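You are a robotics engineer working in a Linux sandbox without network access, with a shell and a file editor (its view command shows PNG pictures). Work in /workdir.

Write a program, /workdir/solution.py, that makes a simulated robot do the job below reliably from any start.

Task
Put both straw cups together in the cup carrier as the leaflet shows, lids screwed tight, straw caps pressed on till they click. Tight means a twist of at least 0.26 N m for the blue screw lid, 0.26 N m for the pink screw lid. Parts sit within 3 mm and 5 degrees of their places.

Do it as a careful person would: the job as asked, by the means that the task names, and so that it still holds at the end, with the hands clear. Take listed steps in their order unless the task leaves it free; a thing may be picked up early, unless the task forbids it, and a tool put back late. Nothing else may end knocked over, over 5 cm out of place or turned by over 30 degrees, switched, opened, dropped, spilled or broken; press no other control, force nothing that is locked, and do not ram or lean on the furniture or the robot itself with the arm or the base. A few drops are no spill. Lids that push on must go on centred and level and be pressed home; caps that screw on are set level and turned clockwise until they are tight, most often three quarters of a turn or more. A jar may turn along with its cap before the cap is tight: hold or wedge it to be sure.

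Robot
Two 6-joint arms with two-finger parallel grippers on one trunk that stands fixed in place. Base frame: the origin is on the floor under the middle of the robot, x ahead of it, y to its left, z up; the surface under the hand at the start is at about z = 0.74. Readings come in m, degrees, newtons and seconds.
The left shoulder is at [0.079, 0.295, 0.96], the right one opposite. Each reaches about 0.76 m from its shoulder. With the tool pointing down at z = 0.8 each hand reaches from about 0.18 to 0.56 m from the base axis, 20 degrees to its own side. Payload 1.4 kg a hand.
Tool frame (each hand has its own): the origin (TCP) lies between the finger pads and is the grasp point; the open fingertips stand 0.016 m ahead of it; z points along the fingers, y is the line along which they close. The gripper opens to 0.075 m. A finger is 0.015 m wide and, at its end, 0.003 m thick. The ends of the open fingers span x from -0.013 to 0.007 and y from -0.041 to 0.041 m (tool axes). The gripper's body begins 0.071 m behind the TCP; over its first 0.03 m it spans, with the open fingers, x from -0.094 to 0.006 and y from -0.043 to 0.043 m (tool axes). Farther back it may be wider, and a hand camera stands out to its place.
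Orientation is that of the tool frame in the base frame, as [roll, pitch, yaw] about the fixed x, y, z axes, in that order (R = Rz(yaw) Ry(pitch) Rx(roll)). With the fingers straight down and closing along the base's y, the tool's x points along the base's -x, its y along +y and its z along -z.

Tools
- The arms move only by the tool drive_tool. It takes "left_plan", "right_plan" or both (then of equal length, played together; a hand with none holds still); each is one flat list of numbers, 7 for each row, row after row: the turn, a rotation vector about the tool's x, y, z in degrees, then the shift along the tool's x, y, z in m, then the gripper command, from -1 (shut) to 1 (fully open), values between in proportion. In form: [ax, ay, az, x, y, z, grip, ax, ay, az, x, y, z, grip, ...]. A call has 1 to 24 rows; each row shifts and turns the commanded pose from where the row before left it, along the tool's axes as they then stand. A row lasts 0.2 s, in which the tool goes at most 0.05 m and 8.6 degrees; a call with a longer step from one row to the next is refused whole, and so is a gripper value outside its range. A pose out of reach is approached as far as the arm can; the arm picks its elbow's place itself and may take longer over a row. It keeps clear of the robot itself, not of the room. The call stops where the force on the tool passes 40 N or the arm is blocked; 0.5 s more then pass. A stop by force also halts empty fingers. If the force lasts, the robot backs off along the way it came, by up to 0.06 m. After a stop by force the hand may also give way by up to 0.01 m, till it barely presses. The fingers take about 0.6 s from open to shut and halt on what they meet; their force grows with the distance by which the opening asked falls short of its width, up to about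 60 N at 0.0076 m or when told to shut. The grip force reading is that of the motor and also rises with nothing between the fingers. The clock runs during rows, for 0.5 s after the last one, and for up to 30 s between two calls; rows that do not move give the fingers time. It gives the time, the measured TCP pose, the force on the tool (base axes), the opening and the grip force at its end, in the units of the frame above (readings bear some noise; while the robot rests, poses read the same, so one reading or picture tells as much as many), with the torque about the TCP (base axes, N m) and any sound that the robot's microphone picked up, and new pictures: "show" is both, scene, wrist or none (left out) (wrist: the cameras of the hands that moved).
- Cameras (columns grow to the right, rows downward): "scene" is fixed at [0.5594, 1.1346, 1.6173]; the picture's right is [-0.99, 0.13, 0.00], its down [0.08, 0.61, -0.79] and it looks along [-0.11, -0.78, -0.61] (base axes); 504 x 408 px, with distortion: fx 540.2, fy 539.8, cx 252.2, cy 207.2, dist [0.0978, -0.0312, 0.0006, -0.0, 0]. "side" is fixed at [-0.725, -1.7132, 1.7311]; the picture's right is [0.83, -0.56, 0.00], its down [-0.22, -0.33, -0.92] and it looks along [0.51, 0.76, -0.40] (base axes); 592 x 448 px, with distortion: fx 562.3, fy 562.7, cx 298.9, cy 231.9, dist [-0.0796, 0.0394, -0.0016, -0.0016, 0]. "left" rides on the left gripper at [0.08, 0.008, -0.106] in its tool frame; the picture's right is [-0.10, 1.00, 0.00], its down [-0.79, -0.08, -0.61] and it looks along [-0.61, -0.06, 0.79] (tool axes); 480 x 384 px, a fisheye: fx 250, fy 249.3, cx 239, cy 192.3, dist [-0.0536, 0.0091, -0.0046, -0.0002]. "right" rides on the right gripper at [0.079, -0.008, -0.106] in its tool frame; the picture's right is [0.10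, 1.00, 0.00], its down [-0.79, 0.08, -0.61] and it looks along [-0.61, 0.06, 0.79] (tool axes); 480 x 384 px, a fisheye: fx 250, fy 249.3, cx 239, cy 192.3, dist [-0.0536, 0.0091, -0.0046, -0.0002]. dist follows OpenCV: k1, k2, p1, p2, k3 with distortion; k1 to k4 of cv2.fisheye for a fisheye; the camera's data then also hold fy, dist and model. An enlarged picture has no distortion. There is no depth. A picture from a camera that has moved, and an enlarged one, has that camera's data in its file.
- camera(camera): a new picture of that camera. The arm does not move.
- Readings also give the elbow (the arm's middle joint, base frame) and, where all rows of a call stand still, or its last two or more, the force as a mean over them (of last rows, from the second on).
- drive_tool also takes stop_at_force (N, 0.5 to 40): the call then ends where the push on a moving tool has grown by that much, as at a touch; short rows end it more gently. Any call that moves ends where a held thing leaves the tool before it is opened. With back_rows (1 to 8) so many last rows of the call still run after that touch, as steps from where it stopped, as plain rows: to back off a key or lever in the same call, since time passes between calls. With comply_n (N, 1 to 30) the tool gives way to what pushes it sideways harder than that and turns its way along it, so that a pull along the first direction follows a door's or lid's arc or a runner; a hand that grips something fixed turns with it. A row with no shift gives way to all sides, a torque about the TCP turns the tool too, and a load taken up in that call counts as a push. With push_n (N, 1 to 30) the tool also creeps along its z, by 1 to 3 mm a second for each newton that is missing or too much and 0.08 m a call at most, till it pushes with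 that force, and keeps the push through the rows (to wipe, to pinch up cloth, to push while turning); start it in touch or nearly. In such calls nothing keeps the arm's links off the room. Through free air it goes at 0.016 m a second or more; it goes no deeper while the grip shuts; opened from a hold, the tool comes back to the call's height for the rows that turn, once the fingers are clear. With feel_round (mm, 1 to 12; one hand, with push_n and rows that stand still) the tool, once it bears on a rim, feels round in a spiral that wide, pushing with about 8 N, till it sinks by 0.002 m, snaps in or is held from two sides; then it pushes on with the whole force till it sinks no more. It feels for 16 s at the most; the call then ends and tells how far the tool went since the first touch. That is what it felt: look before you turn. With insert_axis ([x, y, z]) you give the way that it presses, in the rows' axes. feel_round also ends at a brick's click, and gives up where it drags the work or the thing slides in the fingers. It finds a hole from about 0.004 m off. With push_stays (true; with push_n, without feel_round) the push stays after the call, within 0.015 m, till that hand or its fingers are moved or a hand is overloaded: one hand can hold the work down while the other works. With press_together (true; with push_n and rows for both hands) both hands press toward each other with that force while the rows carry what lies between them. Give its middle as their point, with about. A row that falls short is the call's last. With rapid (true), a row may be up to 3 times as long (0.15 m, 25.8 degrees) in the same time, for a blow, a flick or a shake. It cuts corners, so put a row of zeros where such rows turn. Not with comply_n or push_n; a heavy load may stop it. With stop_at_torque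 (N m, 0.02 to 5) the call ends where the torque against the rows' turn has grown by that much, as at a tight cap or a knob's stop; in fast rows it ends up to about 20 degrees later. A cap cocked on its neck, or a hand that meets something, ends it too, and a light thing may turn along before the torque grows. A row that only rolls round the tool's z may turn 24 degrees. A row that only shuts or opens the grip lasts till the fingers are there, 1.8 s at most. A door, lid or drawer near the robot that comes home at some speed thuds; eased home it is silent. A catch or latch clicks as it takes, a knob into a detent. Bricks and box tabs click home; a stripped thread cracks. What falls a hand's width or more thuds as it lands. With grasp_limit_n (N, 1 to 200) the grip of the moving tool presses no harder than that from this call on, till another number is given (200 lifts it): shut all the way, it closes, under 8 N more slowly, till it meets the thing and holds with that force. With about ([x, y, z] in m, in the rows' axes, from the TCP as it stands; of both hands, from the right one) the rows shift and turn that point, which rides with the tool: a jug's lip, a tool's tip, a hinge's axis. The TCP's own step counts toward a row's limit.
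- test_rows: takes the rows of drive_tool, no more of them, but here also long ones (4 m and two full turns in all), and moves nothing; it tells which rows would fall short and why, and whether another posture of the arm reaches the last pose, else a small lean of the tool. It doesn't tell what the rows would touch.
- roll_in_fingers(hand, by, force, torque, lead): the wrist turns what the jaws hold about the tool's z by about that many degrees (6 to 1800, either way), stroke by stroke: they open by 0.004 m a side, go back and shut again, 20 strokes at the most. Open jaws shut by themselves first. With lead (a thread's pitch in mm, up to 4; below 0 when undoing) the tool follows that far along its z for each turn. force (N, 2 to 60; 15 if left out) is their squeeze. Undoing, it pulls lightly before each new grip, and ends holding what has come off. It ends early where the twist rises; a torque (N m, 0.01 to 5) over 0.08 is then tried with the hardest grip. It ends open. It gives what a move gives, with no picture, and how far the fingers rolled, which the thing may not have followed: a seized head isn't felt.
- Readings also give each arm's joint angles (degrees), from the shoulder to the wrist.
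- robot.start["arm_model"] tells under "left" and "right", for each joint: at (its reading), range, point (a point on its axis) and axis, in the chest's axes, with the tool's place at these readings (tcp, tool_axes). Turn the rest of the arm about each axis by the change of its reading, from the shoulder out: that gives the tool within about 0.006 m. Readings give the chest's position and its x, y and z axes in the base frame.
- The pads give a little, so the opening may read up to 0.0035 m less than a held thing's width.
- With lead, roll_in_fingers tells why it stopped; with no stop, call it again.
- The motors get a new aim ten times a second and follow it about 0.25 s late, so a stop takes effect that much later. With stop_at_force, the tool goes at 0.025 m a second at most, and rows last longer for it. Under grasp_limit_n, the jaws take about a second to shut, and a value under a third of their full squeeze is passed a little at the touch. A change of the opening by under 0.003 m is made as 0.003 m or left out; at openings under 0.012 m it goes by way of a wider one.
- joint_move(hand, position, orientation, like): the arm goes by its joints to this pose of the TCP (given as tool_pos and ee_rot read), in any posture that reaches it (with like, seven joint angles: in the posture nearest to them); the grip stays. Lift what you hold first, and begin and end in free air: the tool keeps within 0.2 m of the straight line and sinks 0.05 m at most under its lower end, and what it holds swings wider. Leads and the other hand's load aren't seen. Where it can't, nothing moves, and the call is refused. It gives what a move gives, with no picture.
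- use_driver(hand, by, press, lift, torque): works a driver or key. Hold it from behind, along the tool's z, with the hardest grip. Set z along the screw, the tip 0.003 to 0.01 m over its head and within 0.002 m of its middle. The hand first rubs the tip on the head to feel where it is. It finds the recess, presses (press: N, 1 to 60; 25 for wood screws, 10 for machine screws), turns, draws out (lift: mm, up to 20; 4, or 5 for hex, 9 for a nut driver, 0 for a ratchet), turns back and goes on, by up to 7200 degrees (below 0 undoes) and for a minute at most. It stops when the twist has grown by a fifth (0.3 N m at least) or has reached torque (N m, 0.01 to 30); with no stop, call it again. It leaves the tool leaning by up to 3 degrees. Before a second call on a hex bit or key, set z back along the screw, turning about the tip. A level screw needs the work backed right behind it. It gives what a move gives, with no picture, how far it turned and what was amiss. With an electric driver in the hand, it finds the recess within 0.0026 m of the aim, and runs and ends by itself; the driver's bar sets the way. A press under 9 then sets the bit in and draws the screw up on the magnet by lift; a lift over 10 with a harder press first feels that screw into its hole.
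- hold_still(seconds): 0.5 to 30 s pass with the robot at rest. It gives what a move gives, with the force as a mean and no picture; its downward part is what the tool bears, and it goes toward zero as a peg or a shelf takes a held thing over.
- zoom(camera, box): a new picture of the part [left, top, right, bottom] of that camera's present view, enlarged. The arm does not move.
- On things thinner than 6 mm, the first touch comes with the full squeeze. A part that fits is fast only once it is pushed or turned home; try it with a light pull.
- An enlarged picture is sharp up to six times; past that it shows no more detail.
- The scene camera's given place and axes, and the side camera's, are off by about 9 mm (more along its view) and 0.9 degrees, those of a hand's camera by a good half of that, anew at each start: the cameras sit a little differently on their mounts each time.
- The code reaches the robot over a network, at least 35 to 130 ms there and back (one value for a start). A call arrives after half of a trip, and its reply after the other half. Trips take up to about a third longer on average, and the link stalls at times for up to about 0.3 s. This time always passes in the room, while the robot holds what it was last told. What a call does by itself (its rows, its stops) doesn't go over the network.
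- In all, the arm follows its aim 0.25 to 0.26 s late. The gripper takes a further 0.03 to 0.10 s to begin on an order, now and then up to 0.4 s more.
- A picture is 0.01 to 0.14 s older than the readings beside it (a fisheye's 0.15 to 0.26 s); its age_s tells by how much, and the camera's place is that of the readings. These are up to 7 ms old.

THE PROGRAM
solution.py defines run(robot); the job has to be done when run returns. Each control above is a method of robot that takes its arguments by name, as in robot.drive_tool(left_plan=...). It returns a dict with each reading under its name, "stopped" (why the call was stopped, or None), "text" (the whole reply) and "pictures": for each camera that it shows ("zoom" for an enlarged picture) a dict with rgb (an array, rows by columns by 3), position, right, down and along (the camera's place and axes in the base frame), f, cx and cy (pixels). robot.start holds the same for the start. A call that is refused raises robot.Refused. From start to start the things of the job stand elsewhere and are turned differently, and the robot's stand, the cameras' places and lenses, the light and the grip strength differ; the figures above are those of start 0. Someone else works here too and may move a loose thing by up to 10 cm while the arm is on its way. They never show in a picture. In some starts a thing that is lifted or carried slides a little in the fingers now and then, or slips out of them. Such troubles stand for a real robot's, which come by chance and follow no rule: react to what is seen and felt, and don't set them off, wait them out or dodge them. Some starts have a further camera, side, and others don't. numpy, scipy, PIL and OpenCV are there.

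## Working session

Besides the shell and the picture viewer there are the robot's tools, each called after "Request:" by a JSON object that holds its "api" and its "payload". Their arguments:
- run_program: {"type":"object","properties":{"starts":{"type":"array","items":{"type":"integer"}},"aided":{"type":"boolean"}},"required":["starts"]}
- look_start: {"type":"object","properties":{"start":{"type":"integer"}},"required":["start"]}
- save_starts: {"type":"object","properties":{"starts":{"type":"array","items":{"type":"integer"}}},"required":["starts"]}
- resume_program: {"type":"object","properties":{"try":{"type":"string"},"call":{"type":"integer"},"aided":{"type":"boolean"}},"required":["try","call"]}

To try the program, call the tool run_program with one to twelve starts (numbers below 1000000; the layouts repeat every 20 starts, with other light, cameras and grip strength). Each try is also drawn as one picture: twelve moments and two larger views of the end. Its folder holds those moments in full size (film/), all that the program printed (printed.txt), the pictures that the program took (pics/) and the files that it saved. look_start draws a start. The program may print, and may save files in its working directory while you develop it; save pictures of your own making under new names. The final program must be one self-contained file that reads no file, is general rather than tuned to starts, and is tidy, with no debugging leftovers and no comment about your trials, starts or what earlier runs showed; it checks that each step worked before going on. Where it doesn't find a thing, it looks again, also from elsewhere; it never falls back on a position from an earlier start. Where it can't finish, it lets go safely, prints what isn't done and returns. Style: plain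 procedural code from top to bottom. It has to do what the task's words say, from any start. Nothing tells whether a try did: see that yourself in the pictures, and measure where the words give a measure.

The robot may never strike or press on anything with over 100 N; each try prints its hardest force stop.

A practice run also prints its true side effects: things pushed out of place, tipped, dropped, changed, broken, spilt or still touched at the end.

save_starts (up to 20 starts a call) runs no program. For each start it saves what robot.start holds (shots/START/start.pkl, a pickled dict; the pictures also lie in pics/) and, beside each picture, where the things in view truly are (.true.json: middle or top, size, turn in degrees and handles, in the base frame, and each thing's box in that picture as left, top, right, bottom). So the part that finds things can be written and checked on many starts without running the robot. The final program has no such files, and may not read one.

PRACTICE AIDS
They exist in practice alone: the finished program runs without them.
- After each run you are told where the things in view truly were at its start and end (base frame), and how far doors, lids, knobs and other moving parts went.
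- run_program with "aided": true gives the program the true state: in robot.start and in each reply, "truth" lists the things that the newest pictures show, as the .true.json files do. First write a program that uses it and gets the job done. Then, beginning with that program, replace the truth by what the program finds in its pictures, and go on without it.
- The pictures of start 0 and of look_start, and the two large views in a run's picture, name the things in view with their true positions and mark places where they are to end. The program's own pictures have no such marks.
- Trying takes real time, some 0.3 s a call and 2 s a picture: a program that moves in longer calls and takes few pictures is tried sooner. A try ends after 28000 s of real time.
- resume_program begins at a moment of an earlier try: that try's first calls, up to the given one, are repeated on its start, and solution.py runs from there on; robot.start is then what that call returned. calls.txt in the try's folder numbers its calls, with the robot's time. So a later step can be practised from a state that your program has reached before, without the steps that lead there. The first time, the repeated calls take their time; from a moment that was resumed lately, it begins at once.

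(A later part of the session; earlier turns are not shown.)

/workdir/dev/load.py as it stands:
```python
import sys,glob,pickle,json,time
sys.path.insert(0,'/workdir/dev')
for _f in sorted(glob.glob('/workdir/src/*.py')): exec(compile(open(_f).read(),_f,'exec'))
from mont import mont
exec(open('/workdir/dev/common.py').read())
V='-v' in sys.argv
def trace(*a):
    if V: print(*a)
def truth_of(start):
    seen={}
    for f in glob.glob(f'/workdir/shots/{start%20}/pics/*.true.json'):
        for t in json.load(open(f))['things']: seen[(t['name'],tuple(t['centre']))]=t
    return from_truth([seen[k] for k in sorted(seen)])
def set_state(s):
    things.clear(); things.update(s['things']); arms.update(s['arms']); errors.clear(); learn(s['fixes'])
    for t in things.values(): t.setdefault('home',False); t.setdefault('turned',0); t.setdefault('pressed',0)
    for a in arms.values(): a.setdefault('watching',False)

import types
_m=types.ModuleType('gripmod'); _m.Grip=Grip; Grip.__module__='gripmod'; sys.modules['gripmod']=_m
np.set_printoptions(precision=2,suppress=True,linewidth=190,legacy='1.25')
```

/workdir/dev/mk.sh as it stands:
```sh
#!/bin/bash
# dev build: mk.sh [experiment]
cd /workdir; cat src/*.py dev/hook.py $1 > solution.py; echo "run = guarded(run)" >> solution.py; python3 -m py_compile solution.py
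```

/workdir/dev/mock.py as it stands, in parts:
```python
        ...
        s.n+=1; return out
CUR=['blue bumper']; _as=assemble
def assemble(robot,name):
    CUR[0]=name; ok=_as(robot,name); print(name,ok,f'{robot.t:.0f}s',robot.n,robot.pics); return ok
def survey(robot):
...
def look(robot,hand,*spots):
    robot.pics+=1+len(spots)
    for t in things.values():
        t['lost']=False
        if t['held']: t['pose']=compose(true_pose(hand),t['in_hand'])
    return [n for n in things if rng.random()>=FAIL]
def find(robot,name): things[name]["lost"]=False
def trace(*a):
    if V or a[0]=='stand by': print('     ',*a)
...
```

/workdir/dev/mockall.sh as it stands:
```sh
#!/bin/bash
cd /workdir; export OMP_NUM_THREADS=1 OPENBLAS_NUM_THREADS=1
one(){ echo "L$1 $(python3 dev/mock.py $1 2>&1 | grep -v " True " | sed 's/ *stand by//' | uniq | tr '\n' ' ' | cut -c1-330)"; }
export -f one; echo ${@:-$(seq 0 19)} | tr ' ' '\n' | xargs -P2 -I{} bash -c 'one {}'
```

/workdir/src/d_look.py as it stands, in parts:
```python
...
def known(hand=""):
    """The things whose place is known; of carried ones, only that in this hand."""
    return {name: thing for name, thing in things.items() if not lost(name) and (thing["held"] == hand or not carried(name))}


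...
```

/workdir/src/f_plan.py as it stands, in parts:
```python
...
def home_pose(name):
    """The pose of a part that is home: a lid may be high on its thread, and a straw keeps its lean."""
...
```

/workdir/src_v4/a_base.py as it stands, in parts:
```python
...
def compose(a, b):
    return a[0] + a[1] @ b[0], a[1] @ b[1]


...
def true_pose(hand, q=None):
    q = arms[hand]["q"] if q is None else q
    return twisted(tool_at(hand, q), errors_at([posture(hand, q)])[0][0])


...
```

```bash
cd /workdir; export OMP_NUM_THREADS=1 OPENBLAS_NUM_THREADS=1; python3 - <<'P'
s=open('dev/mock.py').read()
s=s.replace('''CUR=['blue bumper']; _as=assemble
def assemble(robot,name):
    CUR[0]=name; ok=_as(robot,name); print(''','''CUR=['blue bumper']; _as=persist
def persist(robot,name,step):
    was=CUR[0]; CUR[0]=name; ok=_as(robot,name,step); CUR[0]=was; print(''')
s=s.replace("        if t['held']: t['pose']=compose(true_pose(hand),t['in_hand'])\n","        if t['held']: t['pose']=compose(true_pose(hand),t['in_hand'])\n    for n,t in known().items():\n        if t['home'] and t['kind']=='basket': t['pose']=home_pose(n)\n")
open('dev/mock.py','w').write(s)
P
python3 dev/mock.py 3 -v 2>&1 | grep -E "plan|tight|True|False|screw|done|:|Both" | grep -v STATE | cut -c1-220; dev/mockall.sh
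```

```text
      plan blue bumper 0.2 Grip(hand='left', height=0.025, tilt=20, skew=0) -75 None
blue bumper True 22s 13 13
      plan pink bumper 0.4 Grip(hand='left', height=0.025, tilt=25, skew=0) -45 None
pink bumper True 40s 25 26
      plan blue cup 2.6 Grip(hand='left', height=0.066, tilt=50, skew=0) -15 None
blue cup True 59s 38 41
      plan pink cup 9.0 Grip(hand='right', height=0.066, tilt=60, skew=0) -30 None
pink cup True 85s 53 56
      plan blue basket 0.7 Grip(hand='left', height=0.075, tilt=30, skew=0) -30 None
blue basket True 110s 66 71
      plan pink basket 4.2 Grip(hand='right', height=0.075, tilt=60, skew=0) -15 None
pink basket True 135s 79 86
      plan blue lid 2.9 Grip(hand='left', height=0.012, tilt=25, skew=0) -45 None
      screw Grip(hand='left', height=0.012, tilt=30, skew=0) 400 270
      tightening None
      plan pink cup 20.0 Grip(hand='left', height=0.066, tilt=20, skew=0) -15 None
pink cup True 241s 127 116
      tightening (0.014284310888981905, 0.016182901145070823, Grip(hand='left', height=-0.031, tilt=-45, skew=0), 80, Grip(hand='right', height=0.012, tilt=55, skew=0), 80)
blue lid True 274s 142 124
      plan pink cup 10.3 Grip(hand='left', height=0.066, tilt=20, skew=0) -45 None
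pink cup True 297s 155 139
      plan pink lid 3.8 Grip(hand='left', height=0.012, tilt=35, skew=0) -60 None
      screw Grip(hand='left', height=0.012, tilt=20, skew=0) 420 270
      tightening (0.012846445145619069, 0.014605655993170992, Grip(hand='left', height=-0.039, tilt=-52, skew=0), 90, Grip(hand='right', height=0.012, tilt=55, skew=0), 60)
pink lid True 446s 223 170
      plan blue straw 2.0 Grip(hand='left', height=0.1262, tilt=45, skew=0) -30 None
blue straw True 476s 239 193
      plan pink straw 3.3 Grip(hand='left', height=0.1262, tilt=55, skew=0) -45 None
pink straw True 505s 254 216
      plan blue cap 10.4 Grip(hand='left', height=0.015, tilt=110, skew=0) 0 [0.37 0.09 0.75]
      plan blue cap 3.0 Grip(hand='left', height=0.015, tilt=65, skew=0) 0 None
blue cap True 576s 289 246
      plan pink cap 7.0 Grip(hand='right', height=0.015, tilt=95, skew=0) 0 None
pink cap True 637s 318 268
Both cups are together.
L1  right 22 (13.4, 0.28, 55, 95)  left 20 (13.4, 0.28, 68, 85)  right 47 (10.1, 0.19, 68, 81)  right 21 (13.6, 0.28, 68, 92)  left 43 (10.1, 0.19, 68, 79)  right 22 (13.4, 0.28, 55, 75) Both cups are together. 
L0  right 17 (13.7, 0.28, 68, 80)  left 23 (13.6, 0.28, 55, 97)  right 20 (13.3, 0.28, 68, 93)  left 21 (13.6, 0.28, 55, 75)  right 38 (10.0, 0.19, 68, 80)  left 21 (13.7, 0.28, 68, 84) Both cups are together. 
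L2  left 22 (13.7, 0.28, 68, 85)  left 16 (13.9, 0.28, 68, 79)  right 19 (13.2, 0.28, 68, 95)  left 24 (13.6, 0.28, 55, 75)  left 36 (9.4, 0.19, 55, 81)  left 18 (13.4, 0.28, 55, 76) Both cups are together. 
L3  right 16 (14.0, 0.28, 68, 76)  right 12 (14.7, 0.28, 68, 72)  right 15 (13.4, 0.28, 68, 91)  right 16 (13.6, 0.28, 68, 82)  left 25 (12.2, 0.23, 43, 101)  right 12 (14.3, 0.28, 68, 74) Both cups are together. 
L4  left 19 (14.0, 0.28, 68, 79)  left 20 (14.0, 0.28, 68, 81)  right 22 (13.5, 0.28, 55, 105)  left 22 (13.7, 0.28, 68, 85)  left 36 (14.4, 0.28, 55, 107)  left 23 (13.7, 0.28, 68, 90) Both cups are together. 
L5  left 19 (14.1, 0.28, 68, 77)  left 16 (14.4, 0.28, 68, 83)  right 20 (13.3, 0.28, 68, 92)  left 21 (13.7, 0.28, 68, 82)  left 31 (10.7, 0.19, 68, 76)  left 17 (14.3, 0.28, 68, 87) Both cups are together. 
L6  left 21 (13.9, 0.28, 68, 82)  left 21 (13.9, 0.28, 68, 86)  right 3 (18.3, 0.28, 68, 59)  left 23 (13.6, 0.28, 55, 76)  left 43 (10.4, 0.19, 68, 81)  left 23 (13.8, 0.28, 68, 92) Both cups are together. 
L7  right 19 (13.6, 0.28, 68, 86)  left 21 (13.8, 0.28, 68, 83)  right 4 (21.5, 0.34, 68, 56)  left 21 (13.6, 0.28, 68, 92)  right 18 (13.2, 0.28, 68, 94)  left 24 (13.6, 0.28, 55, 76) Both cups are together. 
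L8  right 17 (13.7, 0.28, 68, 91)  right 20 (13.5, 0.28, 68, 89)  right 24 (14.6, 0.28, 68, 108)  left 20 (13.7, 0.28, 68, 82)  left 25 (13.2, 0.28, 55, 102)  right 20 (13.5, 0.28, 68, 90) Both cups are together. 
L9  left 23 (13.4, 0.28, 55, 90)  left 19 (13.8, 0.28, 68, 80)  left 2 (26.6, 0.41, 68, 58)  left 23 (13.7, 0.28, 68, 87)  left 24 (13.3, 0.28, 68, 91)  left 19 (13.7, 0.28, 68, 81) Both cups are together. 
L10  right 16 (14.3, 0.28, 68, 86)  left 18 (13.6, 0.28, 68, 82)  right 26 (13.7, 0.28, 55, 93)  right 17 (14.2, 0.28, 68, 88)  left 20 (13.4, 0.28, 68, 95)  right 21 (13.6, 0.28, 55, 74) Both cups are together. 
L11  left 21 (13.2, 0.23, 68, 107)  left 17 (14.1, 0.28, 68, 89)  right 29 (12.8, 0.28, 55, 97)  right 21 (13.0, 0.28, 55, 81)  left 45 (9.7, 0.19, 68, 87)  right 19 (13.2, 0.28, 55, 76) Both cups are together. 
L12  left 20 (14.0, 0.28, 68, 80)  left 19 (14.5, 0.28, 68, 75)  right 3 (18.4, 0.28, 68, 59)  left 23 (13.5, 0.28, 55, 77)  right 10 (13.5, 0.28, 68, 78)  left 21 (14.0, 0.28, 68, 80) Both cups are together. 
L13  right 17 (13.4, 0.28, 68, 87)  left 16 (14.3, 0.28, 68, 85)  right 21 (13.6, 0.28, 68, 80)  left 23 (13.7, 0.28, 55, 74)  left 15 (13.8, 0.28, 68, 80)  left 17 (14.2, 0.28, 68, 88) Both cups are together. 
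L14  left 19 (14.0, 0.28, 68, 77)  left 16 (14.4, 0.28, 68, 84)  right 23 (13.4, 0.28, 68, 81)  left 21 (13.6, 0.28, 55, 74)  left 9 (17.3, 0.34, 68, 78)  left 17 (14.2, 0.28, 68, 88) Both cups are together. 
L15  right 20 (13.8, 0.28, 68, 81)  right 21 (13.7, 0.28, 68, 87)  right 22 (13.6, 0.28, 68, 82)  right 23 (13.7, 0.28, 55, 74)  left 22 (12.6, 0.28, 55, 97)  right 21 (13.5, 0.28, 55, 77) Both cups are together. 
L16  left 21 (13.5, 0.28, 68, 83)  left 19 (14.0, 0.28, 68, 78)  right 27 (13.3, 0.28, 55, 103)  right 22 (13.5, 0.28, 55, 74)  left 39 (10.2, 0.19, 68, 81)  left 21 (13.7, 0.28, 68, 82) Both cups are together. 
L17  left 20 (13.6, 0.28, 68, 88)  left 20 (14.0, 0.28, 68, 78)  right 29 (12.9, 0.28, 55, 97)  right 22 (13.6, 0.28, 68, 90)  right 42 (10.1, 0.19, 68, 79)  left 22 (13.8, 0.28, 68, 81) Both cups are together. 
L18  left 19 (13.6, 0.28, 68, 81)  left 19 (14.0, 0.28, 68, 77)  right 43 (10.1, 0.19, 68, 80)  right 21 (13.7, 0.28, 55, 74)  left 2 (32.9, 0.41, 68, 55)  left 21 (13.6, 0.28, 55, 75) Both cups are together. 
L19  left 21 (13.5, 0.28, 68, 83)  left 19 (14.0, 0.28, 68, 78)  right 22 (13.4, 0.28, 68, 94)  right 22 (13.5, 0.28, 55, 74)  left 39 (10.2, 0.19, 68, 81)  left 21 (13.7, 0.28, 68, 82) Both cups are together. 
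```

```bash
cd /workdir; dev/mk.sh
```

```text
(no output)
```

Request:
{"api": "run_program", "payload": {"starts": [63,67], "aided": true}}

```text
start 63: the program ran to its end; ended at 960 s after 820 calls; force stops 0; side effects: none; picture: runs/023_start63/film.png
truly, at the start (base frame, m): cup carrier middle [0.537, 0.113, 0.748], turned 81.0 degrees; blue bumper middle [0.281, -0.122, 0.756], turned 36.0 degrees; blue cup middle [0.7, 0.179, 0.787], turned -87.0 degrees; fruit basket middle [0.423, 0.032, 0.779], turned 52.0 degrees; blue straw middle [0.56, -0.051, 0.81], turned 3.0 degrees; pink bumper middle [0.422, -0.105, 0.756], turned -164.0 degrees; pink cup middle [0.374, -0.506, 0.787], turned 40.0 degrees; fruit basket middle [0.587, -0.459, 0.779], turned 176.0 degrees; pink straw middle [0.562, -0.111, 0.81], turned 3.0 degrees; blue screw lid middle [0.323, -0.001, 0.755], turned -92.0 degrees; blue straw cap middle [0.574, 0.355, 0.749], turned -110.0 degrees; pink screw lid middle [0.359, -0.232, 0.755], turned 168.0 degrees; pink straw cap middle [0.547, -0.28, 0.749], turned 133.0 degrees; straw stand middle [0.561, -0.081, 0.76], turned -87.0 degrees
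truly, at the end (base frame, m): cup carrier middle [0.539, 0.114, 0.748], turned 81.0 degrees; blue bumper middle [0.529, 0.064, 0.761], turned 46.0 degrees; blue cup middle [0.529, 0.065, 0.796], turned 122.0 degrees; fruit basket middle [0.529, 0.065, 0.812], turned -69.0 degrees; blue straw middle [0.529, 0.064, 0.842], turned 2.0 degrees; pink bumper middle [0.545, 0.167, 0.761], turned -145.0 degrees; pink cup middle [0.546, 0.166, 0.796], turned -21.0 degrees; fruit basket middle [0.546, 0.167, 0.812], turned 83.0 degrees; pink straw middle [0.545, 0.167, 0.842], turned 35.0 degrees; blue screw lid middle [0.529, 0.065, 0.846], turned 64.0 degrees; blue straw cap middle [0.529, 0.064, 0.903], turned -138.0 degrees; pink screw lid middle [0.546, 0.166, 0.846], turned -4.0 degrees; pink straw cap middle [0.546, 0.167, 0.903], turned -137.0 degrees
] z0.831 yaw -4 t0 | pink straw [0.546, 0.167] z0.777 yaw 32 t1 | pink straw cap [0.547, 0.168] z0.9 yaw -134 t1
[793 932s]    nudge [0.39 1.44 7.62] [ 0.    0.    0.    0.   -0.45  0.  ]
[794 934s]    nudge [ 0.15 -1.3   6.97] [0.   0.   0.13 0.   0.37 0.  ]
[795 935s]    nudge [-0.02  1.81  6.7 ] [ 0.    0.    0.    0.   -0.49  0.14]
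[800 936s]   look l innov [ 0.  -0.1  0.1  0.1  0.8  0.2] carrier:167/1.0 stand:75/0.8 bbumper:58/0.4 pbumper:59/0.5 bcup:17/0.2 pcup:11/0.6 blid:78/1.0 plid:137/0.7 bstraw:14/1.0 pstraw:52/0.8 bcap:34/0.8 pcap:29/0.7 
[800 936s]   look r innov [-0.1  0.1 -0.1  0.2  0.5 -0.1] carrier:13/0.9 pcup:20/0.9 plid:160/0.9 pstraw:71/0.8 bcap:44/0.9 pcap:31/0.8 
[800 936s] align pink cap [-1.53 -0.47  5.04] 0.5 in hand [-0.04  0.02  9.81]
        truth pink screw lid [0.545, 0.167] z0.831 yaw -4 t0 | pink straw [0.545, 0.166] z0.777 yaw 34 t0 | pink straw cap [0.544, 0.166] z0.896 yaw -135 t2
[800 936s]    nudge [-1.53 -0.47  5.04] [ 0.    0.    0.   -0.31  0.   -0.82]
[801 938s]    nudge [-0.59 -0.68  3.97] [ 0.    0.    0.   -0.09  0.   -0.78]
[802 939s]    nudge [ 1.36 -0.45  4.35] [ 0.    0.    0.37  0.    0.   -0.07]
[807 940s]   look l innov [-0.1 -0.   0.1 -0.3  0.2  0.1] carrier:166/1.0 stand:74/0.9 bbumper:60/0.3 pbumper:57/0.4 bcup:18/0.4 pcup:10/0.9 blid:78/1.0 plid:140/0.8 bstraw:14/1.0 pstraw:46/0.9 bcap:34/0.7 pcap:38/0.7 
[807 940s]   look r innov [-0.   0.  -0.1  0.1  0.4 -0. ] carrier:13/0.8 pcup:20/0.9 plid:160/1.0 pstraw:57/0.8 bcap:44/0.9 pcap:30/0.9 
[807 940s] align pink cap [ 0.16 -0.39  1.98] 0.1 in hand [-0.16  0.03  9.81]
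        truth pink screw lid [0.546, 0.167] z0.831 yaw -4 t0 | pink straw [0.545, 0.167] z0.777 yaw 35 t0 | pink straw cap [0.546, 0.166] z0.894 yaw -136 t1
[810 945s]    press 12 [-2.5  1.3  7.8]
[811 947s]    TEXT heard: snap
[811 947s]    press 20 [ 1.7 -0.4 17.2]
[818 951s]   look l innov [-0.1  0.  -0.1 -0.8 -0.4  0.5] carrier:156/1.0 stand:76/0.9 bbumper:59/0.3 pbumper:57/0.4 bcup:15/0.2 blid:80/0.9 plid:116/0.8 bstraw:10/1.0 pstraw:18/1.0 bcap:29/0.9 pcap:66/1.0 
[818 951s]   look r innov [-0.   0.2 -0.1 -0.4  0.2  0.7] carrier:15/0.7 pcup:20/0.9 plid:146/0.9 pstraw:45/0.8 bcap:38/0.9 pcap:76/0.9 
[818 951s] STATE pink cap False
        truth pink straw cap [0.546, 0.167] z0.891 yaw -137 t1
[818 951s] settled? pink cap [-0.05  0.04 -0.1 ] 0.0 0.7
[818 951s] STATE pink cap True
        truth pink straw cap [0.546, 0.167] z0.891 yaw -137 t1
Both cups are together.
[820 960s] real 4371

start 67: the program crashed; ended at 836 s after 637 calls; force stops 0; side effects: none; picture: runs/023_start67/film.png
truly, at the start (base frame, m): cup carrier middle [0.363, -0.062, 0.748], turned -90.0 degrees; blue bumper middle [0.24, 0.156, 0.756], turned -152.0 degrees; blue cup middle [0.499, 0.195, 0.787], turned -58.0 degrees; fruit basket middle [0.368, 0.323, 0.779], turned 127.0 degrees; blue straw middle [0.531, 0.051, 0.81], turned -6.0 degrees; pink bumper middle [0.482, -0.265, 0.756], turned -5.0 degrees; pink cup middle [0.571, -0.359, 0.787], turned -136.0 degrees; fruit basket middle [0.42, -0.513, 0.779], turned -145.0 degrees; pink straw middle [0.525, -0.009, 0.81], turned -6.0 degrees; blue screw lid middle [0.351, 0.135, 0.755], turned -119.0 degrees; blue straw cap middle [0.61, 0.072, 0.749], turned 18.0 degrees; pink screw lid middle [0.322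, -0.321, 0.755], turned -101.0 degrees; pink straw cap middle [0.618, -0.176, 0.749], turned 169.0 degrees; straw stand middle [0.528, 0.021, 0.76], turned -96.0 degrees
truly, at the end (base frame, m): cup carrier middle [0.363, -0.062, 0.748], turned -90.0 degrees; blue bumper middle [0.365, -0.012, 0.761], turned 134.0 degrees; blue cup middle [0.365, -0.012, 0.796], turned 147.0 degrees; blue straw middle [0.366, -0.013, 0.842], turned -30.0 degrees; pink bumper middle [0.368, -0.115, 0.761], turned 14.0 degrees; pink cup middle [0.368, -0.115, 0.796], turned 130.0 degrees; fruit basket middle [0.368, -0.115, 0.812], turned 144.0 degrees; pink straw middle [0.369, -0.115, 0.842], turned -27.0 degrees; blue screw lid middle [0.365, -0.012, 0.846], turned 19.0 degrees; blue straw cap middle [0.61, 0.072, 0.749], turned 18.0 degrees; pink screw lid middle [0.368, -0.115, 0.846], turned 98.0 degrees; pink straw cap middle [0.618, -0.176, 0.749], turned 169.0 degrees; straw stand middle [0.526, 0.019, 0.76], turned -95.0 degrees; leaflet middle [0.78, -0.063, 0.873], turned -86.0 degrees; alarm clock middle [0.777, 0.461, 0.816], turned -102.0 degrees
stand:46/0.9 
blue cap: it is not where it was
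[632 825s]   look l innov [ 0.  -0.1  0.1  0.3 -0.1  0.2] stand:110/0.6 pcap:62/0.7 LOST ['blue cap']
[632 825s]    cand blue cap None [0.63 0.07 0.75] [-0.95 -0.3   0.  ] 0.61 [76]
[632 825s]    cand blue cap None [0.61 0.07 0.75] [0.95 0.3  0.  ] 0.41 [128]
[632 825s]    cand blue cap None [0.61 0.07 0.75] [0.95 0.3  0.  ] 0.39 [128]
[632 825s]    cand blue cap None [0.62 0.07 0.74] [-0.  0.  1.] 0.32 [77]
[632 825s]    cand blue cap None [0.62 0.08 0.75] [ 0.31 -0.95  0.  ] 0.31 [116]
[632 825s]    cand blue cap None [0.61 0.07 0.76] [ 0. -0. -1.] 0.29 [131]
[632 825s]    cand blue cap None [0.62 0.08 0.75] [ 0.27 -0.96 -0.  ] 0.22 [94]
[632 825s] plan blue cap 18.0 Grip(hand='left', height=0.015, tilt=-55, skew=0) -180 None
[635 834s]   look l innov [ 0.  -0.  -0.1 -0.8 -0.6  0.6] stand:67/0.8 bcap:64/1.0 
[637 836s]   look l innov [ 0.  -0.  -0.   0.5 -0.2  0.3] stand:46/0.8 
blue cap: it is not where it was
[637 836s] real 3339
Traceback (most recent call last):
  File "solution.py", line 2253, in run
    try: f(robot)
         ~^^^^^^^
  File "solution.py", line 2195, in run
    if BASE[name] in ["carrier", *done] and persist(robot, name, advance):
                                            ~~~~~~~^^^^^^^^^^^^^^^^^^^^^^
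  File "solution.py", line 2166, in persist
    recover(robot, name)
    ~~~~~~~^^^^^^^^^^^^^
  File "solution.py", line 2265, in recover
    DEV['troubles']+=1; return _recover(robot,name)
                               ~~~~~~~~^^^^^^^^^^^^
  File "solution.py", line 2104, in recover
    set_gap(robot, hand, max(arms[hand]["gap"], opening(part["kind"])))
    ~~~~~~~^^^^^^^^^^^^^^^^^^^^^^^^^^^^^^^^^^^^^^^^^^^^^^^^^^^^^^^^^^^^
  File "solution.py", line 937, in set_gap
    send(robot, {hand: []}, rows)
    ~~~~^^^^^^^^^^^^^^^^^^^^^^^^^
  File "solution.py", line 834, in send
    reply = robot.drive_tool(**{hand + "_plan": np.ravel(rows[i:i + 24]).tolist() for hand, rows in plans.items()},
  File "solution.py", line 2232, in call
    if DEV['t']>DEV['limit'] or DEV['troubles']>DEV['most']: raise RuntimeError('dev limit')
                                                             ^^^^^^^^^^^^^^^^^^^^^^^^^^^^^^^
RuntimeError: dev limit
```

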